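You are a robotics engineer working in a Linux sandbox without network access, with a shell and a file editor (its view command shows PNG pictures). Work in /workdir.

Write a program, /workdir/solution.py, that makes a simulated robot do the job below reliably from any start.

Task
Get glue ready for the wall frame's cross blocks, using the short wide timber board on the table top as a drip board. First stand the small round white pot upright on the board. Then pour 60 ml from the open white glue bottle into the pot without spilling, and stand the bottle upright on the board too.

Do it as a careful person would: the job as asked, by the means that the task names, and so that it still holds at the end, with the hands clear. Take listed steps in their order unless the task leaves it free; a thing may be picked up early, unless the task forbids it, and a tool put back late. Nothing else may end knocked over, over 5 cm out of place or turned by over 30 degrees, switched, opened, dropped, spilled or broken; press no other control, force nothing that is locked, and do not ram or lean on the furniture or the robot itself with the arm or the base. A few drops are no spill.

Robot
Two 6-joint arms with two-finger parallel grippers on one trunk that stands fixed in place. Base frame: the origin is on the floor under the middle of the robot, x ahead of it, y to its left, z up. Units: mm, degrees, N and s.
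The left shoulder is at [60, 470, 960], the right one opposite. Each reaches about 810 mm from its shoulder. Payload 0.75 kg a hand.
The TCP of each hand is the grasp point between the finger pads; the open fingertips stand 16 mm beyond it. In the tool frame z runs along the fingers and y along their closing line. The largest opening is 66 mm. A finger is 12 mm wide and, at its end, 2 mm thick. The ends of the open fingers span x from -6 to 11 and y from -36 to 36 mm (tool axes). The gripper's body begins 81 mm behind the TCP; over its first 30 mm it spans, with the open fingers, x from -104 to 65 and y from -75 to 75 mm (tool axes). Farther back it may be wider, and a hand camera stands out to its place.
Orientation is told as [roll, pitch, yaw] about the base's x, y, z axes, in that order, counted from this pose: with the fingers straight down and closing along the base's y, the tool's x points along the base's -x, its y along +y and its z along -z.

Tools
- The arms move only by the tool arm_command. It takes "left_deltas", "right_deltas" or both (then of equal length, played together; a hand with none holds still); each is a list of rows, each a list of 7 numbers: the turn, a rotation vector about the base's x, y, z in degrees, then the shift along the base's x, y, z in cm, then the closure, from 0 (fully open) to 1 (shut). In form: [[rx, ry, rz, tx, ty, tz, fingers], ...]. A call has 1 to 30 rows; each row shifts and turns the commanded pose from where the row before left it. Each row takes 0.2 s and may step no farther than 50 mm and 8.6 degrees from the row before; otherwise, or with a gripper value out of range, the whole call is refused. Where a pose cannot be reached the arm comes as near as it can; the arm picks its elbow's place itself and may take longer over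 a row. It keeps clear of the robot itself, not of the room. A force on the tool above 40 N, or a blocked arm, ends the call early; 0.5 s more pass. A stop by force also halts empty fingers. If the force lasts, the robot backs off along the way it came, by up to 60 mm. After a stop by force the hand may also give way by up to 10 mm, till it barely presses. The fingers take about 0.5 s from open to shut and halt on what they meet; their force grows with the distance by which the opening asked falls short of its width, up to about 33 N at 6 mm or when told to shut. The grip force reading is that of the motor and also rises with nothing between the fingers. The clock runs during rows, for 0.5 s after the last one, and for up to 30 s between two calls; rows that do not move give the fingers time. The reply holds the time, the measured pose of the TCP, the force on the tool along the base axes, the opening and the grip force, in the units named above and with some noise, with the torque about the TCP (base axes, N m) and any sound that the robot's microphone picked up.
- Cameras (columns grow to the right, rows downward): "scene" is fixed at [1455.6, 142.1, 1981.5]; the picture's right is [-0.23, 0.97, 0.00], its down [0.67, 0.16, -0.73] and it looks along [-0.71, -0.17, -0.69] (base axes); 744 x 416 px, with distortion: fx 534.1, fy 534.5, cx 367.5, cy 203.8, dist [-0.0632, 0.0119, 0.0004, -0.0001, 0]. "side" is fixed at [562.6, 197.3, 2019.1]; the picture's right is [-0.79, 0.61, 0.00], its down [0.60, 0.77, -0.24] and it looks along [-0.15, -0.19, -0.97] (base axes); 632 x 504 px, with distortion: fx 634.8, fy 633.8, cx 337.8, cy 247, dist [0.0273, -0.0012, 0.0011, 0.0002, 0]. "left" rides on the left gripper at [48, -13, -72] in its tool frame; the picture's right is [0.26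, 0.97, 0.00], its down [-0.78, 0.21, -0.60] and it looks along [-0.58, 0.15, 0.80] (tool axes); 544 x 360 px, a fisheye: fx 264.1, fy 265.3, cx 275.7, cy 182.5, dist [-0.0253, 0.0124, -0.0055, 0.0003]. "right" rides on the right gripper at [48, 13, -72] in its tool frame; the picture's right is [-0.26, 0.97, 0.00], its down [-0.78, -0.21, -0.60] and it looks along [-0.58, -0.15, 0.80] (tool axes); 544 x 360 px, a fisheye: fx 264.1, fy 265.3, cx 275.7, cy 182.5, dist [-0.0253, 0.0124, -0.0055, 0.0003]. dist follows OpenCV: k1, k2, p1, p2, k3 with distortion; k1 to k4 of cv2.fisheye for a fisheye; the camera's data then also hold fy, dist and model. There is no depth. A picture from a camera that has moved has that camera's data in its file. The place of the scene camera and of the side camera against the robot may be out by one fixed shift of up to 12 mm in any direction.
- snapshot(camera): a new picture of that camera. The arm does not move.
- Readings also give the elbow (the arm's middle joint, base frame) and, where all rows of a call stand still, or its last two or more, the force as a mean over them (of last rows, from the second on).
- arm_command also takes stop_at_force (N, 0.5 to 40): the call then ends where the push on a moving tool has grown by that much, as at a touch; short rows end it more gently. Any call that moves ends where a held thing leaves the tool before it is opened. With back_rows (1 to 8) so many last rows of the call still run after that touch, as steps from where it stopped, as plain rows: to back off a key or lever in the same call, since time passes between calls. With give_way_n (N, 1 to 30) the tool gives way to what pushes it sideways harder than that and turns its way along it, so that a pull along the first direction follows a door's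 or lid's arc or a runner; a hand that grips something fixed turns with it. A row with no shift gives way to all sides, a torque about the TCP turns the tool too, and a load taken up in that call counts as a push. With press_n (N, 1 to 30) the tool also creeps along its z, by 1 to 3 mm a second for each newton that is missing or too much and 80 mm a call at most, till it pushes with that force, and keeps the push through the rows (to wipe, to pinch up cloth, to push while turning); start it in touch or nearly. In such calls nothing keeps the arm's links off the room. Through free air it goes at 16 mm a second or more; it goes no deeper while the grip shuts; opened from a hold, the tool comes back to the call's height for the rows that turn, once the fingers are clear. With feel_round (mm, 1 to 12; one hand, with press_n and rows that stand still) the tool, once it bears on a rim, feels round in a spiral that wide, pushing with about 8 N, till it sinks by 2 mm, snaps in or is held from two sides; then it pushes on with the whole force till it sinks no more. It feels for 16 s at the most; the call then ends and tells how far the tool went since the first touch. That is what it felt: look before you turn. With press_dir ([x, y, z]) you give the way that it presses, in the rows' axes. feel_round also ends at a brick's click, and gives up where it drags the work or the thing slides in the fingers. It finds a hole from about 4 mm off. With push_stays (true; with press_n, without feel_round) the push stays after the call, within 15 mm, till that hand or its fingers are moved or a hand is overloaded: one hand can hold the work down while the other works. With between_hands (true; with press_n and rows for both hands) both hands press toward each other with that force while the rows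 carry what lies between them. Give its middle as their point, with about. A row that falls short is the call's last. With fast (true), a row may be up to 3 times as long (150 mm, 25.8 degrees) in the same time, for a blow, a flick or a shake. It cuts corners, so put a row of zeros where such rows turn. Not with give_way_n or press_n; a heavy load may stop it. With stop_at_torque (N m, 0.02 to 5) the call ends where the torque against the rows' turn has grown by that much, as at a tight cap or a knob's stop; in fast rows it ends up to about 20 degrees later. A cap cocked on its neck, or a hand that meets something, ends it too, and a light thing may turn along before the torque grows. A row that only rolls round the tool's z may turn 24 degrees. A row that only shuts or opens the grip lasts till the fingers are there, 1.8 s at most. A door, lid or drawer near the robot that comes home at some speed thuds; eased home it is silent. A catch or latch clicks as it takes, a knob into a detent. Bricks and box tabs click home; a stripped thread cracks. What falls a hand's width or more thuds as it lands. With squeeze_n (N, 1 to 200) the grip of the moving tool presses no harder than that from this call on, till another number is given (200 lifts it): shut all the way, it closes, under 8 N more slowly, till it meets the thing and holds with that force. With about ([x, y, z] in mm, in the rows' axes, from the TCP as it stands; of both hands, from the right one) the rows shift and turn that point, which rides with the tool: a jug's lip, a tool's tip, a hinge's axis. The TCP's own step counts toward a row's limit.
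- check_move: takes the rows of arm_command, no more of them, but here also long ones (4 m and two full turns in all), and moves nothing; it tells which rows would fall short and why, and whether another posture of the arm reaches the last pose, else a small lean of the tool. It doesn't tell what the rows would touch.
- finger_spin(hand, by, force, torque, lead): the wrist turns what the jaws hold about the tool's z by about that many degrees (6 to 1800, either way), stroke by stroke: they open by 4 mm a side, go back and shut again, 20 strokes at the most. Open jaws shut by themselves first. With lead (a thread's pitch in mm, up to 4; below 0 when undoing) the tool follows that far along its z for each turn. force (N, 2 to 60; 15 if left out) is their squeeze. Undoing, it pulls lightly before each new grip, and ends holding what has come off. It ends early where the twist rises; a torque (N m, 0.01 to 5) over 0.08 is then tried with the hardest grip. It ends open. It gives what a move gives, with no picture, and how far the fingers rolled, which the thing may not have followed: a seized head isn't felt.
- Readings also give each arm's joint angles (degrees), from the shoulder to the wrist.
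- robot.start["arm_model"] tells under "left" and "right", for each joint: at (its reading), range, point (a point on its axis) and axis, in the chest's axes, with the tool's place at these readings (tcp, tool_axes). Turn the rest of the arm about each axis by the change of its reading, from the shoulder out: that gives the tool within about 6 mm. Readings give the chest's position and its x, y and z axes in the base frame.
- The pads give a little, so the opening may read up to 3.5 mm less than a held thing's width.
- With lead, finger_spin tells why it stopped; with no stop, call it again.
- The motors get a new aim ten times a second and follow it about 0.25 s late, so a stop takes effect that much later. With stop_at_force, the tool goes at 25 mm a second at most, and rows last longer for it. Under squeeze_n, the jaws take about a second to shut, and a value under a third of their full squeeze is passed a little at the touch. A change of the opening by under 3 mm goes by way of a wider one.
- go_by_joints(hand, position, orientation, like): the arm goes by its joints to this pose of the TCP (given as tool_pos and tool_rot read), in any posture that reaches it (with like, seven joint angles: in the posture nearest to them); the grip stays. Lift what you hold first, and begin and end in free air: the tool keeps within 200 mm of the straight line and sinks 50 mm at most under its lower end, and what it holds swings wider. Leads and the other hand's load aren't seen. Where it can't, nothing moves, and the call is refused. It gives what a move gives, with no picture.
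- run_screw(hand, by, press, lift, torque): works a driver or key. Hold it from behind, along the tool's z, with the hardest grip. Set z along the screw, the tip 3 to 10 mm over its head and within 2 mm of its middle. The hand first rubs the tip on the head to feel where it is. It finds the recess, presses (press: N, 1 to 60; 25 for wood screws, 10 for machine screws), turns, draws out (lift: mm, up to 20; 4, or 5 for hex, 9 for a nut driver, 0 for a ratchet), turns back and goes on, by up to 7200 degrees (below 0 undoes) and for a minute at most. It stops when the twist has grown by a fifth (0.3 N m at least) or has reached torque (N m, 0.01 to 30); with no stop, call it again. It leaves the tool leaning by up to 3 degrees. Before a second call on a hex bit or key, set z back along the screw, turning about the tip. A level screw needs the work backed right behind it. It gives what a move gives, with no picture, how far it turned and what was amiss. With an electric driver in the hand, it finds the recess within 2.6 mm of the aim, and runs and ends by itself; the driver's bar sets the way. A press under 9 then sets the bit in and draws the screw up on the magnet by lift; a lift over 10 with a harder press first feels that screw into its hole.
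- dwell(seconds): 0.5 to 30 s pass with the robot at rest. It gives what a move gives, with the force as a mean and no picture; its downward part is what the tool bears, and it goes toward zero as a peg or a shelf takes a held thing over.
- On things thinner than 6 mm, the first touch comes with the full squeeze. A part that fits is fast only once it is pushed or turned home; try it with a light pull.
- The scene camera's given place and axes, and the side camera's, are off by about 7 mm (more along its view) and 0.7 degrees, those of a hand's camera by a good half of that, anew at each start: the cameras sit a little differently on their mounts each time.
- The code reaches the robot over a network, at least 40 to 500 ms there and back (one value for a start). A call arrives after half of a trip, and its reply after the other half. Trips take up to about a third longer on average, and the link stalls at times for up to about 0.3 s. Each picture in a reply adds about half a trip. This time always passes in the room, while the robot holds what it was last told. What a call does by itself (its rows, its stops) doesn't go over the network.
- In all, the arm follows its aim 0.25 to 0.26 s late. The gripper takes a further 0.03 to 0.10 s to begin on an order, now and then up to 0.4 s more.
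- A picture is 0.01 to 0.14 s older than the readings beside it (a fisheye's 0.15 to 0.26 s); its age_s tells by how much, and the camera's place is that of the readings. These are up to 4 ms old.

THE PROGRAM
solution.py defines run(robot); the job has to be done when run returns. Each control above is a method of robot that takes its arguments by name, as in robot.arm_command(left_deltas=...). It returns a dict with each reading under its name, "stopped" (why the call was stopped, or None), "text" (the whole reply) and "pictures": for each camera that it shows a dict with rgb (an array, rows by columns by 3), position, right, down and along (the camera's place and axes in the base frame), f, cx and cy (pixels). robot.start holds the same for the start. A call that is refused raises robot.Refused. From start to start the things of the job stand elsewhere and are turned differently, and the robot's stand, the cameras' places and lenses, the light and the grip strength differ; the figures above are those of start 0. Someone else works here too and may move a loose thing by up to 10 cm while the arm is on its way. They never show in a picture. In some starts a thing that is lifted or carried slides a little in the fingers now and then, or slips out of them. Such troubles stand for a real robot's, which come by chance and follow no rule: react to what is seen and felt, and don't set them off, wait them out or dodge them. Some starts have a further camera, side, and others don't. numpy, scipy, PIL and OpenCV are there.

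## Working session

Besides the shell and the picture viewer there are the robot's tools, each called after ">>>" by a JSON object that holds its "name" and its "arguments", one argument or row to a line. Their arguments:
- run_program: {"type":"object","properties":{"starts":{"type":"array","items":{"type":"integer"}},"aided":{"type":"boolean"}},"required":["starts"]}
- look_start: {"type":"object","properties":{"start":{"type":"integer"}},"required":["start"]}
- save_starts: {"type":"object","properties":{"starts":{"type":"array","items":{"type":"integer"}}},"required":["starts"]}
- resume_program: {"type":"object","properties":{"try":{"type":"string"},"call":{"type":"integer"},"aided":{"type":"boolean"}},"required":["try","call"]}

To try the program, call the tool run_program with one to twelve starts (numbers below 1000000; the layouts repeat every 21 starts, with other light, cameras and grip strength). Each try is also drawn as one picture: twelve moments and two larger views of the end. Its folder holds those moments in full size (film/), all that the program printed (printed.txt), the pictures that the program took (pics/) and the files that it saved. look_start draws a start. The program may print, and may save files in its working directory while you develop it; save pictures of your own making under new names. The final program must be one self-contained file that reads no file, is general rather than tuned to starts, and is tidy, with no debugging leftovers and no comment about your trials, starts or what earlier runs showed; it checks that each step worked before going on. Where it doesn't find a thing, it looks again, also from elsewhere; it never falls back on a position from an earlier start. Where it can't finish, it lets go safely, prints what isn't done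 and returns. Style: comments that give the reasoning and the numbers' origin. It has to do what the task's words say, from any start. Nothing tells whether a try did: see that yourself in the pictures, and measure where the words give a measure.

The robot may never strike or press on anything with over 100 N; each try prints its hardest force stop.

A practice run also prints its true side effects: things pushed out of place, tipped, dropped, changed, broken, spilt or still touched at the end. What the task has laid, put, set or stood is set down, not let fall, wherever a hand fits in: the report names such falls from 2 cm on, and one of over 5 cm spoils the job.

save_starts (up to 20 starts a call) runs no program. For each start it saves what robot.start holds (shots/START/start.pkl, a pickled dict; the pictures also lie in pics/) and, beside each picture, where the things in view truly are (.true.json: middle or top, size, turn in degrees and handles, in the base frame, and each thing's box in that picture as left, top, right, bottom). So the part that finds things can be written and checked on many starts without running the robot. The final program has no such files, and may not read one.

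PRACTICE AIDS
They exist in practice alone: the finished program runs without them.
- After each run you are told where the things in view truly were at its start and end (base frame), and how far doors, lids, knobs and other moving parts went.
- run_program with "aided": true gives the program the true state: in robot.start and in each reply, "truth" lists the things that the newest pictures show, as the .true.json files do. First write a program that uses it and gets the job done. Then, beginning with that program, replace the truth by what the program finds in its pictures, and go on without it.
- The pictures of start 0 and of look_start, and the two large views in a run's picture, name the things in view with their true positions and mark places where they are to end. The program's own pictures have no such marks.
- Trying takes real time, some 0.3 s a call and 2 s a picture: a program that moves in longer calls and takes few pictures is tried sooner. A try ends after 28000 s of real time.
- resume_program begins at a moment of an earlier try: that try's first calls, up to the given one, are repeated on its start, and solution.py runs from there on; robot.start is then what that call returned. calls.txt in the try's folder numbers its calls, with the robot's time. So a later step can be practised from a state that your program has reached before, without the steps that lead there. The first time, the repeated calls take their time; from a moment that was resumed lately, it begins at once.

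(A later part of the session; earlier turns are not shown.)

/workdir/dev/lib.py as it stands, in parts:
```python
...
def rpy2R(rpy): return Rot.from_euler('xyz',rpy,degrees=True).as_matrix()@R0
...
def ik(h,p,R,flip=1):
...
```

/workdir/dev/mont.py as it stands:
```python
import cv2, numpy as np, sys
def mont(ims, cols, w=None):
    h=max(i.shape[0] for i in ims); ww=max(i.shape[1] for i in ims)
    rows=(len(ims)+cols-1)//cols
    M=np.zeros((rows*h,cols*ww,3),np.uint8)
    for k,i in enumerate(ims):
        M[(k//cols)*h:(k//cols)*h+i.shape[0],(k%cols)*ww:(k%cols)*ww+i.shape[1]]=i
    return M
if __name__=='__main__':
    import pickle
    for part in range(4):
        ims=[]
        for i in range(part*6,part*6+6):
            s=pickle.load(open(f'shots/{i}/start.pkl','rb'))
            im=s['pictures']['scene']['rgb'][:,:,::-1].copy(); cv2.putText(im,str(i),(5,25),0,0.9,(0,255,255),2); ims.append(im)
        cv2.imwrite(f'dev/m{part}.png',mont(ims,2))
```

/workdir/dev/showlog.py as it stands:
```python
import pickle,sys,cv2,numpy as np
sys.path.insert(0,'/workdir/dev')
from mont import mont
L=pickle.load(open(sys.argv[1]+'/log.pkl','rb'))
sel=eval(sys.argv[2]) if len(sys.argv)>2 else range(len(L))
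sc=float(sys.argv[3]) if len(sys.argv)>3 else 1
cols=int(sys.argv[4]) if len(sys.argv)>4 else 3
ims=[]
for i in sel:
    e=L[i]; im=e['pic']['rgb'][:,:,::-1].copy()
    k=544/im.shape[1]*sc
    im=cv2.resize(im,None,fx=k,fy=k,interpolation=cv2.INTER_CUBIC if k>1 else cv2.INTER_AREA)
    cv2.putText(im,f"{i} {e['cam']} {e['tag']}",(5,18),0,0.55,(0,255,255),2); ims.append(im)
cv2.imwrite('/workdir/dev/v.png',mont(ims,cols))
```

```bash
cd /workdir; python3 - <<'E'
import sys; sys.path.insert(0,'dev')
from lib import *
import matplotlib
E
cat > dev/mv2.py <<'E'
import sys; sys.path.insert(0,'dev')
from lib import *
np.set_printoptions(precision=2,suppress=True,linewidth=200)
for run in sys.argv[1:]:
  M=pickle.load(open(run+'/mv.pkl','rb')); prev={}; rows=[]
  for h,(c,C),r in M:
    q=np.array(r[h+'_joint angles']); p=np.array(r[h+'_tool_pos']); R=rpy2R(r[h+'_tool_rot']); f=np.sign(q[5])
    qc=ik(h,c,C,f); qm=ik(h,p,R,f); k=[0,1,3,4,5,6]
    if h in prev: rows.append((h,(qm-prev[h])[k],(qc-qm)[k],30<r[h+'_gripper_width']<50 and r[h+'_finger_force']>5))
    prev[h]=qm
  for h in prev:
   for load in (False,True):
    out=''
    for j in range(6):
        for s in (1,-1):
            v=[o[j] for hh,d,o,l in rows if hh==h and l==load and d[j]*s>0.7]
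            out+=' %5.2f(%.2f)'%(np.median(v),np.std(v)) if v else '     -      '
        out+=' |'
    print(run[-8:],h[0],int(load),out)
E
python3 dev/mv2.py runs/007_start9 runs/007_start17; python3 dev/showlog.py runs/007_start17 "[0,1,3,4,5,6,7,8,9]" 1 3
```

```text
7_start9 l 0   0.11(0.13) -0.20(0.14) |  0.03(0.17) -2.07(0.15) |  0.19(0.31) -0.80(0.18) | -0.31(0.24) -0.50(0.25) |  0.33(0.18) -0.03(0.30) |  0.23(0.26) -0.17(0.31) |
7_start9 l 1   0.00(0.03) -0.33(0.02) | -0.67(0.28) -3.09(0.19) |  0.15(0.14) -0.85(0.26) | -0.51(0.26) -0.92(0.42) |  0.02(0.04) -0.55(0.15) |  0.53(0.28) -0.11(0.30) |
_start17 l 0   0.23(0.08) -0.15(0.11) | -0.00(0.16) -1.76(0.12) |  0.23(0.13) -0.71(0.23) | -0.21(0.13) -0.62(0.21) |  0.57(0.27) -0.14(0.33) |  0.46(0.31) -0.06(0.19) |
_start17 l 1   0.50(0.06) -0.11(0.17) | -0.40(0.08) -2.78(0.12) |  0.12(0.20) -0.89(0.14) |  0.11(0.43) -1.25(0.68) |  0.66(0.36) -0.20(0.25) |  0.85(0.50) -0.07(0.45) |Traceback (most recent call last):
  File "<stdin>", line 3, in <module>
ModuleNotFoundError: No module named 'matplotlib'
```

View /workdir/dev/v.png

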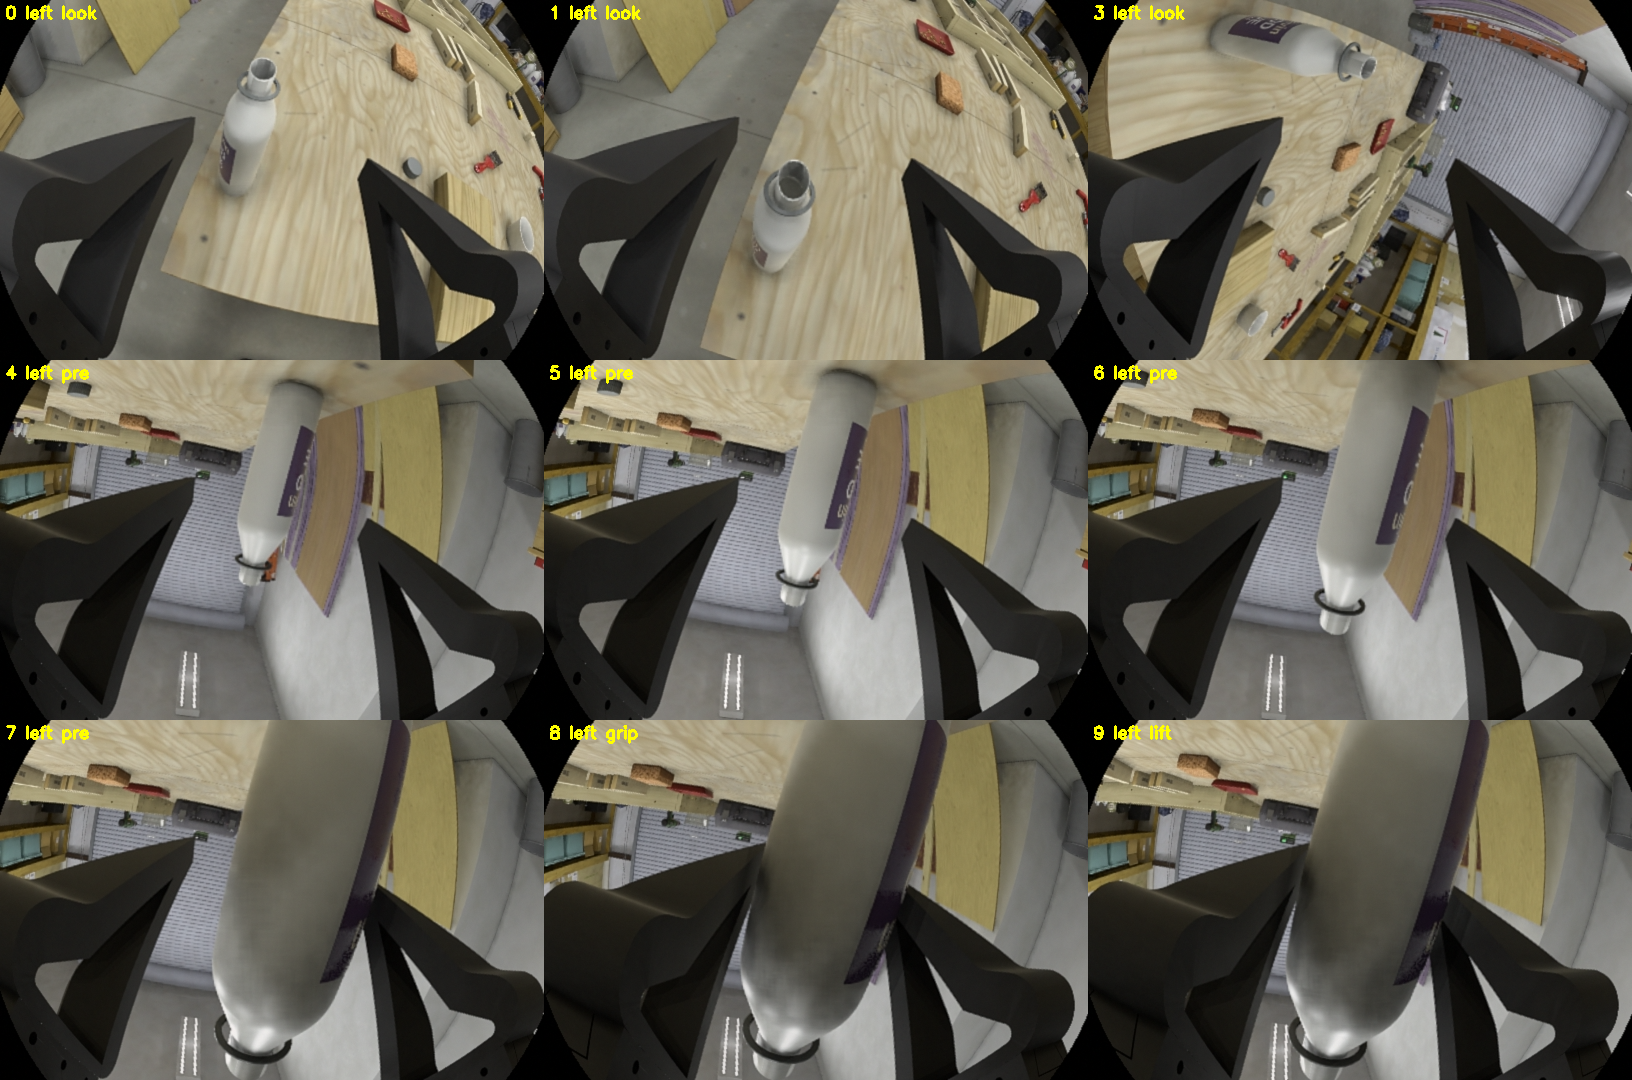

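```bash
cd /workdir; cat > dev/z.py <<'E'
import pickle,cv2,numpy as np,sys
sys.path.insert(0,'dev')
from mont import mont
L=pickle.load(open('runs/007_start17/log.pkl','rb'))
L2=pickle.load(open('runs/004_start0/log.pkl','rb'))
L3=pickle.load(open('runs/005_start3/log.pkl','rb'))
f=lambda im,x,y,w=100,h=150,k=4: cv2.resize(im[y:y+h,x:x+w,::-1],None,fx=k,fy=k,interpolation=cv2.INTER_CUBIC)
ims=[f(L[0]['pic']['rgb'],200,50),f(L[1]['pic']['rgb'],190,140),f(L[6]['pic']['rgb'],210,140),f(L2[9]['pic']['rgb'],205,40)]
def C(im):
    im=im.astype(np.float32)+6; c=np.log((im[...,0]+im[...,1])/2/im[...,2]); return cv2.cvtColor(np.clip(c*350+40,0,255).astype(np.uint8),cv2.COLOR_GRAY2BGR)
cv2.imwrite('dev/v.png',mont(ims,4))
ims=[C(L[0]['pic']['rgb']),C(L[5]['pic']['rgb']),C(L3[2]['pic']['rgb']),C(pickle.load(open('runs/006_start3/log.pkl','rb'))[17]['pic']['rgb'])]
for i,c in ((0,'scene'),(12,'scene')):
    ims.append(C(pickle.load(open(f'shots/{i}/start.pkl','rb'))['pictures'][c]['rgb'])[50:410,100:644])
cv2.imwrite('dev/v2.png',mont(ims,3))
E
python3 dev/z.py
```

```text
(no output)
```

View /workdir/dev/v.png

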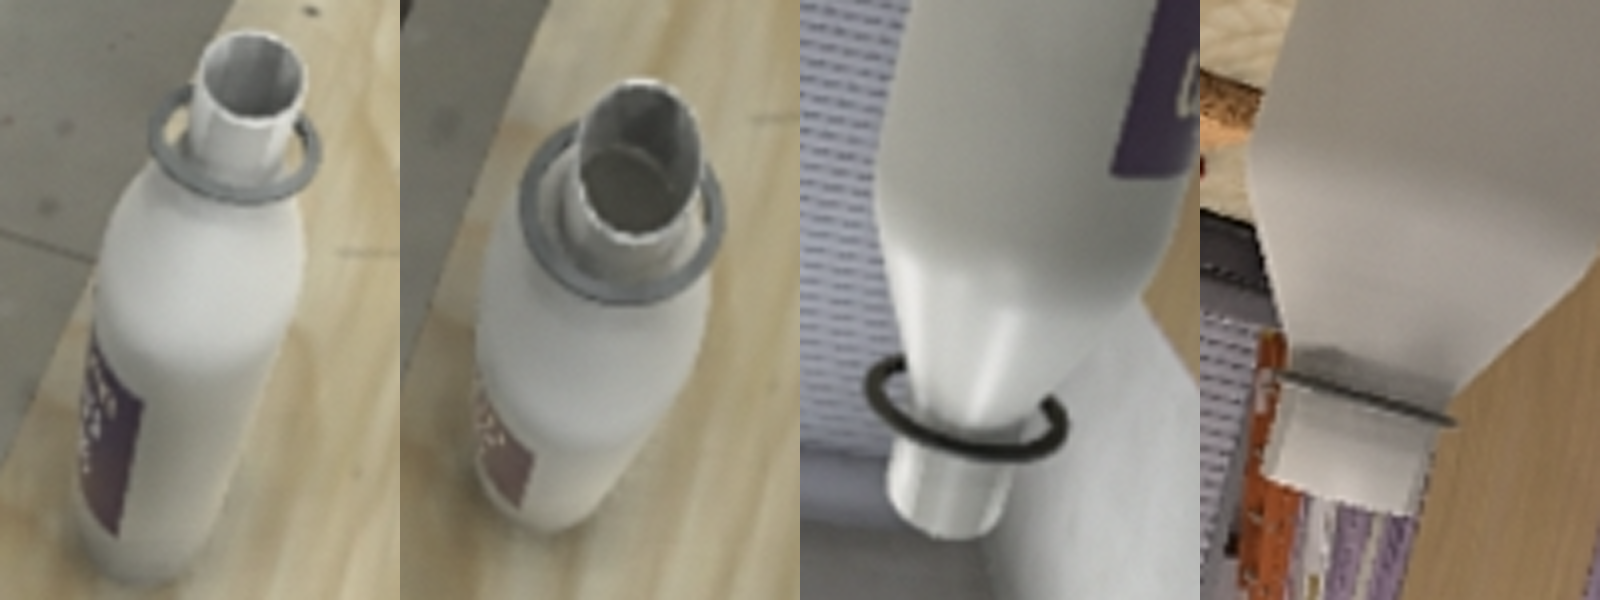

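View /workdir/dev/v2.png

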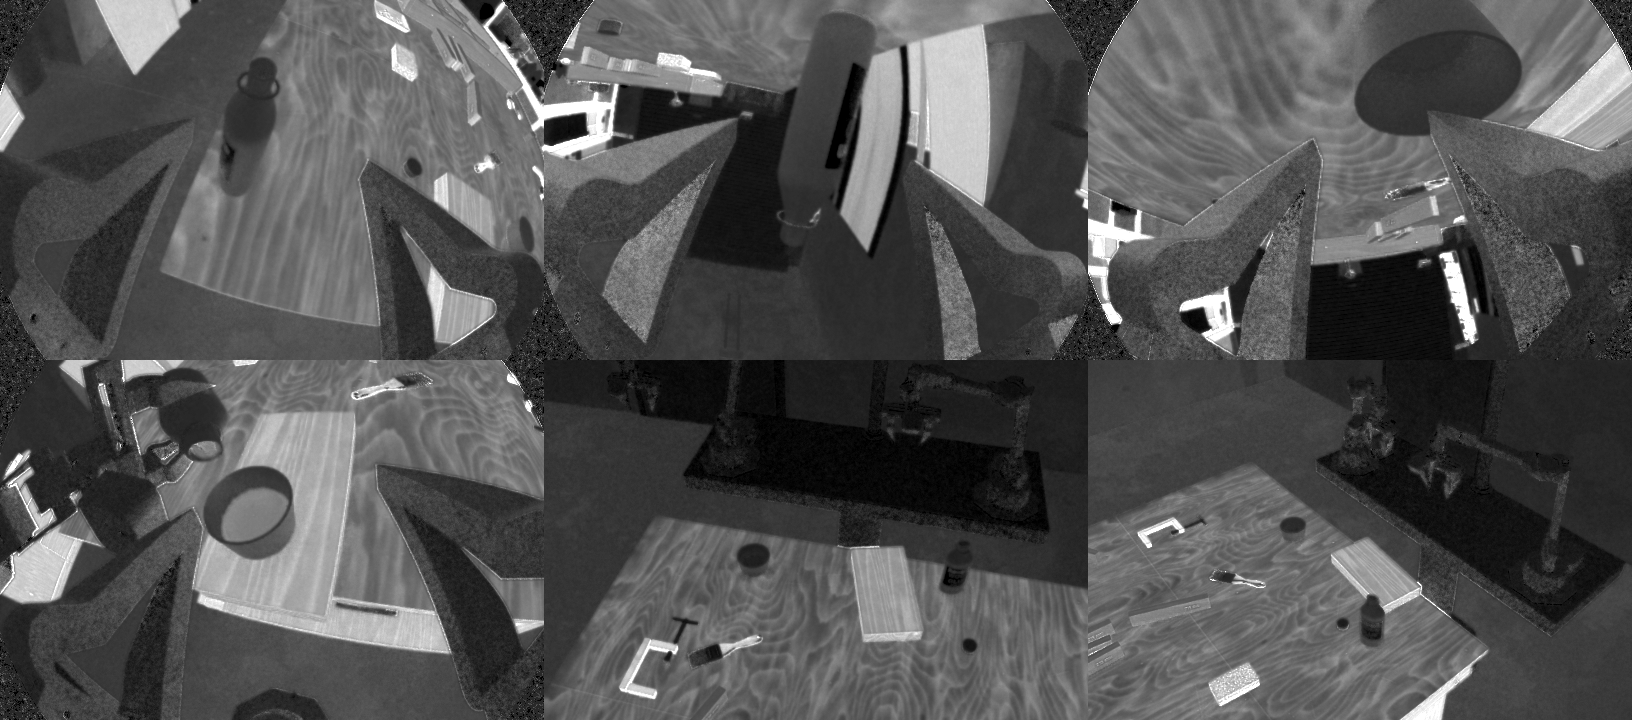

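```bash
cd /workdir; cat > dev/vision.py <<'E'
import math
import cv2
import numpy as np
from scipy.spatial.transform import Rotation

UP = np.array([0.0, 0.0, 1.0])
BENCH_Z = 900.0
BOARD = np.array([270.0, 140.0, 38.0])
S = dict(pH=45., pR=41., pB=37., pW=2., bA=32., bB=22.5, bS=120., bN=148., bK=0.47, bH=168., rR=17., rZ=150.)


def unit(v):
    v = np.asarray(v, float)
    return v / np.linalg.norm(v, axis=-1, keepdims=True)


def turn(rotvec):
    return Rotation.from_rotvec(rotvec, degrees=True).as_matrix()


def turn_of(R):
    return Rotation.from_matrix(R).as_rotvec(degrees=True)


def yaw_turn(angle):
    return turn(np.multiply.outer(angle, UP))


PALE, YELLOW, STEP, BRIGHT_LINE, DARK_LINE = range(5)


class View:
    def __init__(self, picture):
        self.data = picture
        self.eye = np.array(picture["position"], float)
        self.axes = np.array([picture["right"], picture["down"], picture["along"]], float)
        rgb = picture["rgb"].astype(np.float32)
        self.size = np.array(rgb.shape[1::-1])
        r, g, b = cv2.split(cv2.GaussianBlur(rgb, (0, 0), 0.6) + 6.0)
        grey = (r + g + b) / 3
        self.layers = np.log(np.dstack([grey, (r + g) / (2 * b), r / g]))
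        dark = (grey < 0.36 * np.percentile(grey, 90)).astype(np.uint8)
        dark = cv2.morphologyEx(dark, cv2.MORPH_OPEN, np.ones((6, 6), np.uint8))
        self.free = 1.0 - cv2.dilate(dark, np.ones((7, 7), np.uint8)).astype(np.float32)

    def project(self, points):
        x, y, z = np.moveaxis((points - self.eye) @ self.axes.T, -1, 0)
        p, k = self.data, self.data["dist"]
        if p["model"] == "fisheye":
            r = np.hypot(x, y) + 1e-9
            t = np.arctan2(r, z)
            scale = t * (1 + t**2 * (k[0] + t**2 * (k[1] + t**2 * (k[2] + t**2 * k[3])))) / r
            u, v = x * scale, y * scale
        else:
            z = np.maximum(z, 1.0)
            x, y = x / z, y / z
            r2 = np.minimum(x * x + y * y, 2.0)
            scale = 1 + r2 * (k[0] + r2 * (k[1] + r2 * k[4]))
            u = x * scale + 2 * k[2] * x * y + k[3] * (r2 + 2 * x * x)
            v = y * scale + k[2] * (r2 + 2 * y * y) + 2 * k[3] * x * y
        return np.stack([p["cx"] + p["f"] * u, p["cy"] + p["fy"] * v], -1)

    def sample(self, image, uv, border=cv2.BORDER_REPLICATE):
        shape = uv.shape[:-1]
        flat = uv.reshape(-1, shape[-1], 2).astype(np.float32)
        return cv2.remap(image, flat, None, cv2.INTER_LINEAR, borderMode=border).reshape(shape + image.shape[2:])

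    def seen(self, uv):
        inside = np.all((uv > 2) & (uv < self.size - 3), -1)
        return self.sample(self.free, uv) * inside

    def response(self, uv, normal, kind):
        """strength 0..1 of the kind of edge at uv (..., n, 2)"""
        ahead, behind = self.sample(self.layers, uv + normal), self.sample(self.layers, uv - normal)
        light, yellow, red = np.moveaxis(ahead - behind, -1, 0)
        out = np.select([kind == PALE, kind == YELLOW],
                        [np.maximum(yellow + 0.15 * np.abs(light), 0), np.maximum(-yellow + 0.15 * np.abs(light), 0)],
                        np.sqrt(0.3 * light**2 + yellow**2 + 2 * red**2))
        if np.any(kind >= BRIGHT_LINE):
            grey = self.layers[..., 0]
            here = self.sample(grey, uv)
            a, b = here - self.sample(grey, uv + 2 * normal), here - self.sample(grey, uv - 2 * normal)
            line = np.where(kind == BRIGHT_LINE, 1, -1) * (a + b) / 2 - 0.25 * np.abs(a - b)
            out = np.where(kind >= BRIGHT_LINE, np.maximum(line, 0), out)
        return out


def ellipse(a, b, z, n=48):
    t = np.arange(n) * 2 * np.pi / n
    return np.stack([a * np.cos(t), b * np.sin(t), np.full(n, z)], -1)


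class Sight:
    """Flat picture plane for a look from eye toward the middle of a thing."""
    def __init__(self, eye, middle):
        self.eye = eye
        along = unit(middle - eye)
        right = unit(np.cross(along, [0.01, 0.02, 1.0]))
        self.axes = np.array([right, np.cross(along, right), along])

    def flat(self, points):
        d = (points - self.eye) @ self.axes.T
        return (1000 * d[:, :2] / d[:, 2:]).astype(np.float32)

    def outline(self, points, n):
        uv = self.flat(points)
        order = cv2.convexHull(uv, returnPoints=False)[:, 0]
        order = np.append(order, order[0])
        run = np.append(0, np.cumsum(np.linalg.norm(np.diff(uv[order], axis=0), axis=1)))
        at = (np.arange(n) + 0.5) * run[-1] / n
        i = np.searchsorted(run, at) - 1
        edge = points[order[i + 1]] - points[order[i]]
        share = (at - run[i]) / (run[i + 1] - run[i])
        return points[order[i]] + share[:, None] * edge, unit(edge)

    def outside(self, points, solid):
        hull = cv2.convexHull(self.flat(solid))
        return np.array([cv2.pointPolygonTest(hull, (float(u), float(v)), False) < 0 for u, v in self.flat(points)])


def contour(*parts):
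    points, tangents, kinds = zip(*[(p[keep], t[keep], np.full(len(p), kind)[keep]) for (p, t), keep, kind in parts])
    return np.concatenate(points), np.concatenate(tangents), np.concatenate(kinds)


ALL = slice(None)


def pot_contour(eye, n=60):
    rim, foot = ellipse(S['pR'], S['pR'], S['pH'], 96), ellipse(S['pB'], S['pB'], 0, 96)
    sight = Sight(eye, UP * 22)
    whole = sight.outline(np.vstack([rim, foot]), n)
    lip = sight.outline(ellipse(S['pR'] - S['pW'] / 2, S['pR'] - S['pW'] / 2, S['pH'], 96), n)
    near = lip[0][:, :2] @ (eye[:2] / np.linalg.norm(eye)) > 5
    top = whole[0][:, 2] > S['pH'] - 1
    return contour((whole, top, PALE), (whole, ~top, STEP), (lip, near, BRIGHT_LINE))


def bottle_contour(eye, n=80, edge=PALE):
    a, b, k = S['bA'], S['bB'], S['bK']
    body = np.vstack([ellipse(a, b, 0), ellipse(a, b, S['bS']), ellipse(k * a, k * b, S['bN'])])
    mouth = ellipse(k * a, k * b, S['bH'])
    neck = np.vstack([ellipse(k * a, k * b, S['bN']), mouth])
    sight = Sight(eye, UP * 84)
    ring = ellipse(S['rR'], S['rR'], S['rZ'])
    wide, narrow, band = sight.outline(body, n), sight.outline(neck, n // 3), sight.outline(ring, n // 3)
    near = band[0][:, :2] @ unit(eye[:2]) > 0
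    parts = [(wide, sight.outside(wide[0], np.vstack([neck, ring])), edge), (narrow, sight.outside(narrow[0], np.vstack([body, ring])), edge),
             (band, near, DARK_LINE)]
    if eye[2] > S['bH'] + 20:
        parts.append((sight.outline(mouth - 0.04 * mouth * [1, 1, 0], n // 3), ALL, BRIGHT_LINE))
    return contour(*parts)


def board_contour(eye, n=100):
    corners = np.array([[x, y, z] for z in (1, 0) for x in (-0.5, 0.5) for y in (-0.5, 0.5)]) * BOARD
    sight = Sight(eye, UP * 19)
    whole, top = sight.outline(corners, n), sight.outline(corners[:4], n)
    inner = ~sight.outside(top[0] * [1.03, 1.05, 1], corners)
    return contour((whole, ALL, YELLOW), (top, inner, STEP))


def placed(view, shape, p, R, **kw):
    points, tangents, kinds = shape((view.eye - p) @ R, **kw)
    points, tangents = points @ R.T + p, tangents @ R.T
    uv = view.project(points)
    t = unit(view.project(points + 0.5 * tangents) - uv)
    return points, uv, t[:, ::-1] * [1, -1], kinds


def match(view, uv, normal, kinds, reach):
    """Offset along the normal to the best edge near each point, and its weight."""
    s = np.arange(-2 * reach - 1, 2 * reach + 1.01, 0.5)
    at = uv + s[:, None, None] * normal
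    r = view.response(at, normal, kinds) * view.seen(at)
    peak = (r[1:-1] >= r[:-2]) & (r[1:-1] >= r[2:])
    worth = peak * (r[1:-1] / (r[1:-1] + 0.12))**2 * np.exp(-0.5 * (s[1:-1, None] / reach)**2)
    i, j = worth.argmax(0) + 1, np.arange(len(uv))
    a, b, c = r[i - 1, j], r[i, j], r[i + 1, j]
    offset = s[i] + 0.25 * np.clip((a - c) / np.minimum(a - 2 * b + c, -1e-6), -1, 1)
    return offset, (b / (b + 0.06))**2 * (worth.max(0) > 0) * view.seen(uv)


def fit(view, shape, p, R, slack, reaches=(4, 3, 2, 2, 1.5, 1, 1, 1), **kw):
    p0, R0 = p, R
    slack = np.array(slack, float)
    for reach in reaches:
        points, uv, normal, kinds = placed(view, shape, p, R, **kw)
        offset, weight = match(view, uv, normal, kinds, reach)
        G = np.stack([np.sum((view.project(points + e) - uv) * normal, -1) for e in np.eye(3) * 0.1], -1) * 10
        J = np.hstack([G, np.radians(np.cross(points - p, G))])
        away = np.append(p - p0, turn_of(R @ R0.T))
        step = np.zeros(6)
        for _ in range(4):
            w = weight / (1 + ((offset - J @ step) / (0.5 * reach))**2) / reach**2
            H = J.T @ (J * w[:, None]) + np.diag(slack**-2)
            step = np.linalg.solve(H, J.T @ (w * offset) - away / slack**2)
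        p, R = p + step[:3], turn(step[3:]) @ R
    seen = view.seen(uv)
    quality = np.sum(weight * np.exp(-0.5 * (offset - J @ step)**2)) / max(seen.sum(), 0.6 * len(seen))
    return p, R, quality, np.sqrt(np.diag(np.linalg.inv(H)))
E
cat > dev/draw.py <<'E'
import sys; sys.path.insert(0,'/workdir/dev')
import vision as V, cv2, numpy as np, pickle
from mont import mont
COL=[(255,0,0),(0,255,255),(0,255,0),(0,0,255),(255,0,255)]
def overlay(view,items,size=400,txt='',M=V,pad=12):
    uvs=[M.placed(view,sh,p,R,**kw) for sh,p,R,kw in items]
    uv=np.vstack([u[1] for u in uvs]); lo=np.maximum(uv.min(0)-pad,0); hi=np.minimum(uv.max(0)+pad,view.size); c=(lo+hi)/2; k=size/max((hi-lo).max(),20)
    A=np.array([[k,0,size/2-k*c[0]],[0,k,size/2-k*c[1]]])
    im=cv2.warpAffine(view.data['rgb'][:,:,::-1].copy(),A,(size,size),flags=cv2.INTER_CUBIC)
    for _,u,n,kinds in uvs:
        for a,b,kd in zip(u,n,kinds):
            a=A@[*a,1]; cv2.circle(im,(int(a[0]*16),int(a[1]*16)),18,COL[kd],-1,cv2.LINE_AA,4)
    cv2.putText(im,txt,(3,14),0,0.5,(0,255,255),1,cv2.LINE_AA)
    return im
def tp(t): return np.array([t['centre'][0],t['centre'][1],t['foot_top_z'][0]]),V.yaw_turn(t['yaw'])
E
cat > dev/f1.py <<'E'
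from draw import *
np.set_printoptions(precision=1,suppress=True)
def shift(view,shape,p,R,rng=30,**kw):
    pts,uv,n,k=V.placed(view,shape,p,R,**kw)
    g=np.stack(np.meshgrid(np.arange(-rng,rng+1,1.5),np.arange(-rng,rng+1,1.5)),-1).reshape(-1,2)
    at=uv+g[:,None]; r=view.response(at,n*1.5,k)*view.seen(at); sc=(r/(r+0.1)).mean(1); d=g[sc.argmax()]
    c=pts.mean(0); ray=V.unit(c-view.eye); Jp=np.stack([view.project(c+e)-view.project(c) for e in np.eye(3)],-1)
    return p+np.linalg.lstsq(Jp,d,rcond=1e-2)[0]
if __name__=='__main__':
  ims=[]
  for run,idx,name,sh in (('004_start0',[0,1,2,3],'glue pot',V.pot_contour),('005_start3',[0,2,11],'glue pot',V.pot_contour),('005_start3',[11],'dusty timber offcut',V.board_contour),('005_start3',[12,15,16],'glue bottle',V.bottle_contour),('007_start17',[0,1,3,4,5,6],'glue bottle',V.bottle_contour),('007_start9',[0,1,5],'glue bottle',V.bottle_contour)):
    L=pickle.load(open(f'runs/{run}/log.pkl','rb'))
    for i in idx:
        v=V.View(L[i]['pic']); p,R=tp(L[i]['truth'][name]); kw=dict(edge=V.STEP) if L[i]['tag']=='pre' else {}
        p1=shift(v,sh,p,R,**kw)
        p2,R2,q,sd=V.fit(v,sh,p1,R,[15,15,15,4,4,10],**kw)
        print(run,i,name,p2-p,V.turn_of(R2@R.T),round(q,2),sd)
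        ims.append(overlay(v,[(sh,p2,R2,kw)],txt=f'{run} {i} {q:.2f}'))
  cv2.imwrite('dev/v.png',mont(ims,5))
E
python3 dev/f1.py
```

```text
004_start0 0 glue pot [-8.8 -9.1  2.5] [ 1.5 -0.2  0.6] 0.49 [0.7 0.8 1.1 1.1 0.8 8.2]
004_start0 1 glue pot [ -9.3 -10.    2.1] [ 1.2 -0.2 -1.8] 0.51 [0.5 0.8 0.8 1.1 0.7 7.6]
004_start0 2 glue pot [-2.7 -7.8  7.4] [ 2.5  1.  -1.6] 0.48 [0.9 0.6 0.6 0.7 1.3 6.1]
004_start0 3 glue pot [-3.4 -2.1  2. ] [-2.1 -0.1  1.9] 0.2 [0.7 0.8 0.8 2.3 2.4 9.2]
005_start3 0 glue pot [-16.9   2.1   2.7] [0.7 1.9 0.7] 0.47 [1.  0.7 0.8 0.6 0.6 7.8]
005_start3 2 glue pot [-13.   -1.    2.4] [0.5 1.9 0.3] 0.35 [0.6 0.4 0.4 0.5 0.4 7.2]
005_start3 11 glue pot [ 12.1 -23.8   0.5] [-0.5 -0.7 -0.9] 0.48 [0.6 0.6 0.7 0.5 0.6 7.6]
005_start3 11 dusty timber offcut [  4.9 -27.9  -3.6] [-2.5 -2.8 -3.2] 0.38 [0.5 0.4 3.1 1.2 1.6 0.3]
005_start3 12 glue bottle [ 9.3  2.8 -2.3] [ 4.4 -0.7 -2.7] 0.31 [1.  0.7 1.5 0.3 0.6 2.8]
005_start3 15 glue bottle [ 2.7 -5.   0.3] [ 3.7 -1.5 -0.6] 0.41 [2.3 0.4 0.4 0.3 1.3 1.7]
005_start3 16 glue bottle [-0.3 -2.1 -1.8] [ 3.8 -0.9  2.3] 0.42 [3.4 0.5 1.3 0.2 0.9 3.8]
007_start17 0 glue bottle [ 3.3 14.2 -3.9] [1.4 1.1 1.3] 0.31 [1.3 0.8 1.6 0.3 0.5 3.6]
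007_start17 1 glue bottle [-1.   8.  -6.8] [0.8 1.6 3. ] 0.33 [1.  0.6 1.5 0.3 0.4 2.4]
007_start17 3 glue bottle [ 5.3 12.  -2.6] [0.7 1.9 5.1] 0.31 [1.3 0.5 1.2 0.3 0.7 2.8]
007_start17 4 glue bottle [4.2 9.4 7.9] [ 0.4 -0.4  2.1] 0.41 [2.8 0.9 0.4 0.5 1.6 4.3]
007_start17 5 glue bottle [5.8 9.2 8.3] [ 0.6 -1.1  1.8] 0.39 [2.3 0.8 0.4 0.5 1.4 3.8]
007_start17 6 glue bottle [4.7 8.7 5.6] [ 0.7 -1.   3.4] 0.4 [2.5 0.7 1.1 0.4 1.  5.5]
007_start9 0 glue bottle [ 10.3 -16.7  -5.5] [-3.1 -0.9 -1.4] 0.33 [1.4 0.6 2.1 0.2 0.7 2.4]
007_start9 1 glue bottle [  9.9 -14.6  -8.7] [-2.8 -0.8  2.6] 0.36 [0.8 0.5 1.7 0.2 0.4 2. ]
007_start9 5 glue bottle [  0.7 -18.3  -7.9] [-3.2 -0.2 -2.2] 0.42 [5.6 1.1 1.6 0.3 1.6 4.8]
```

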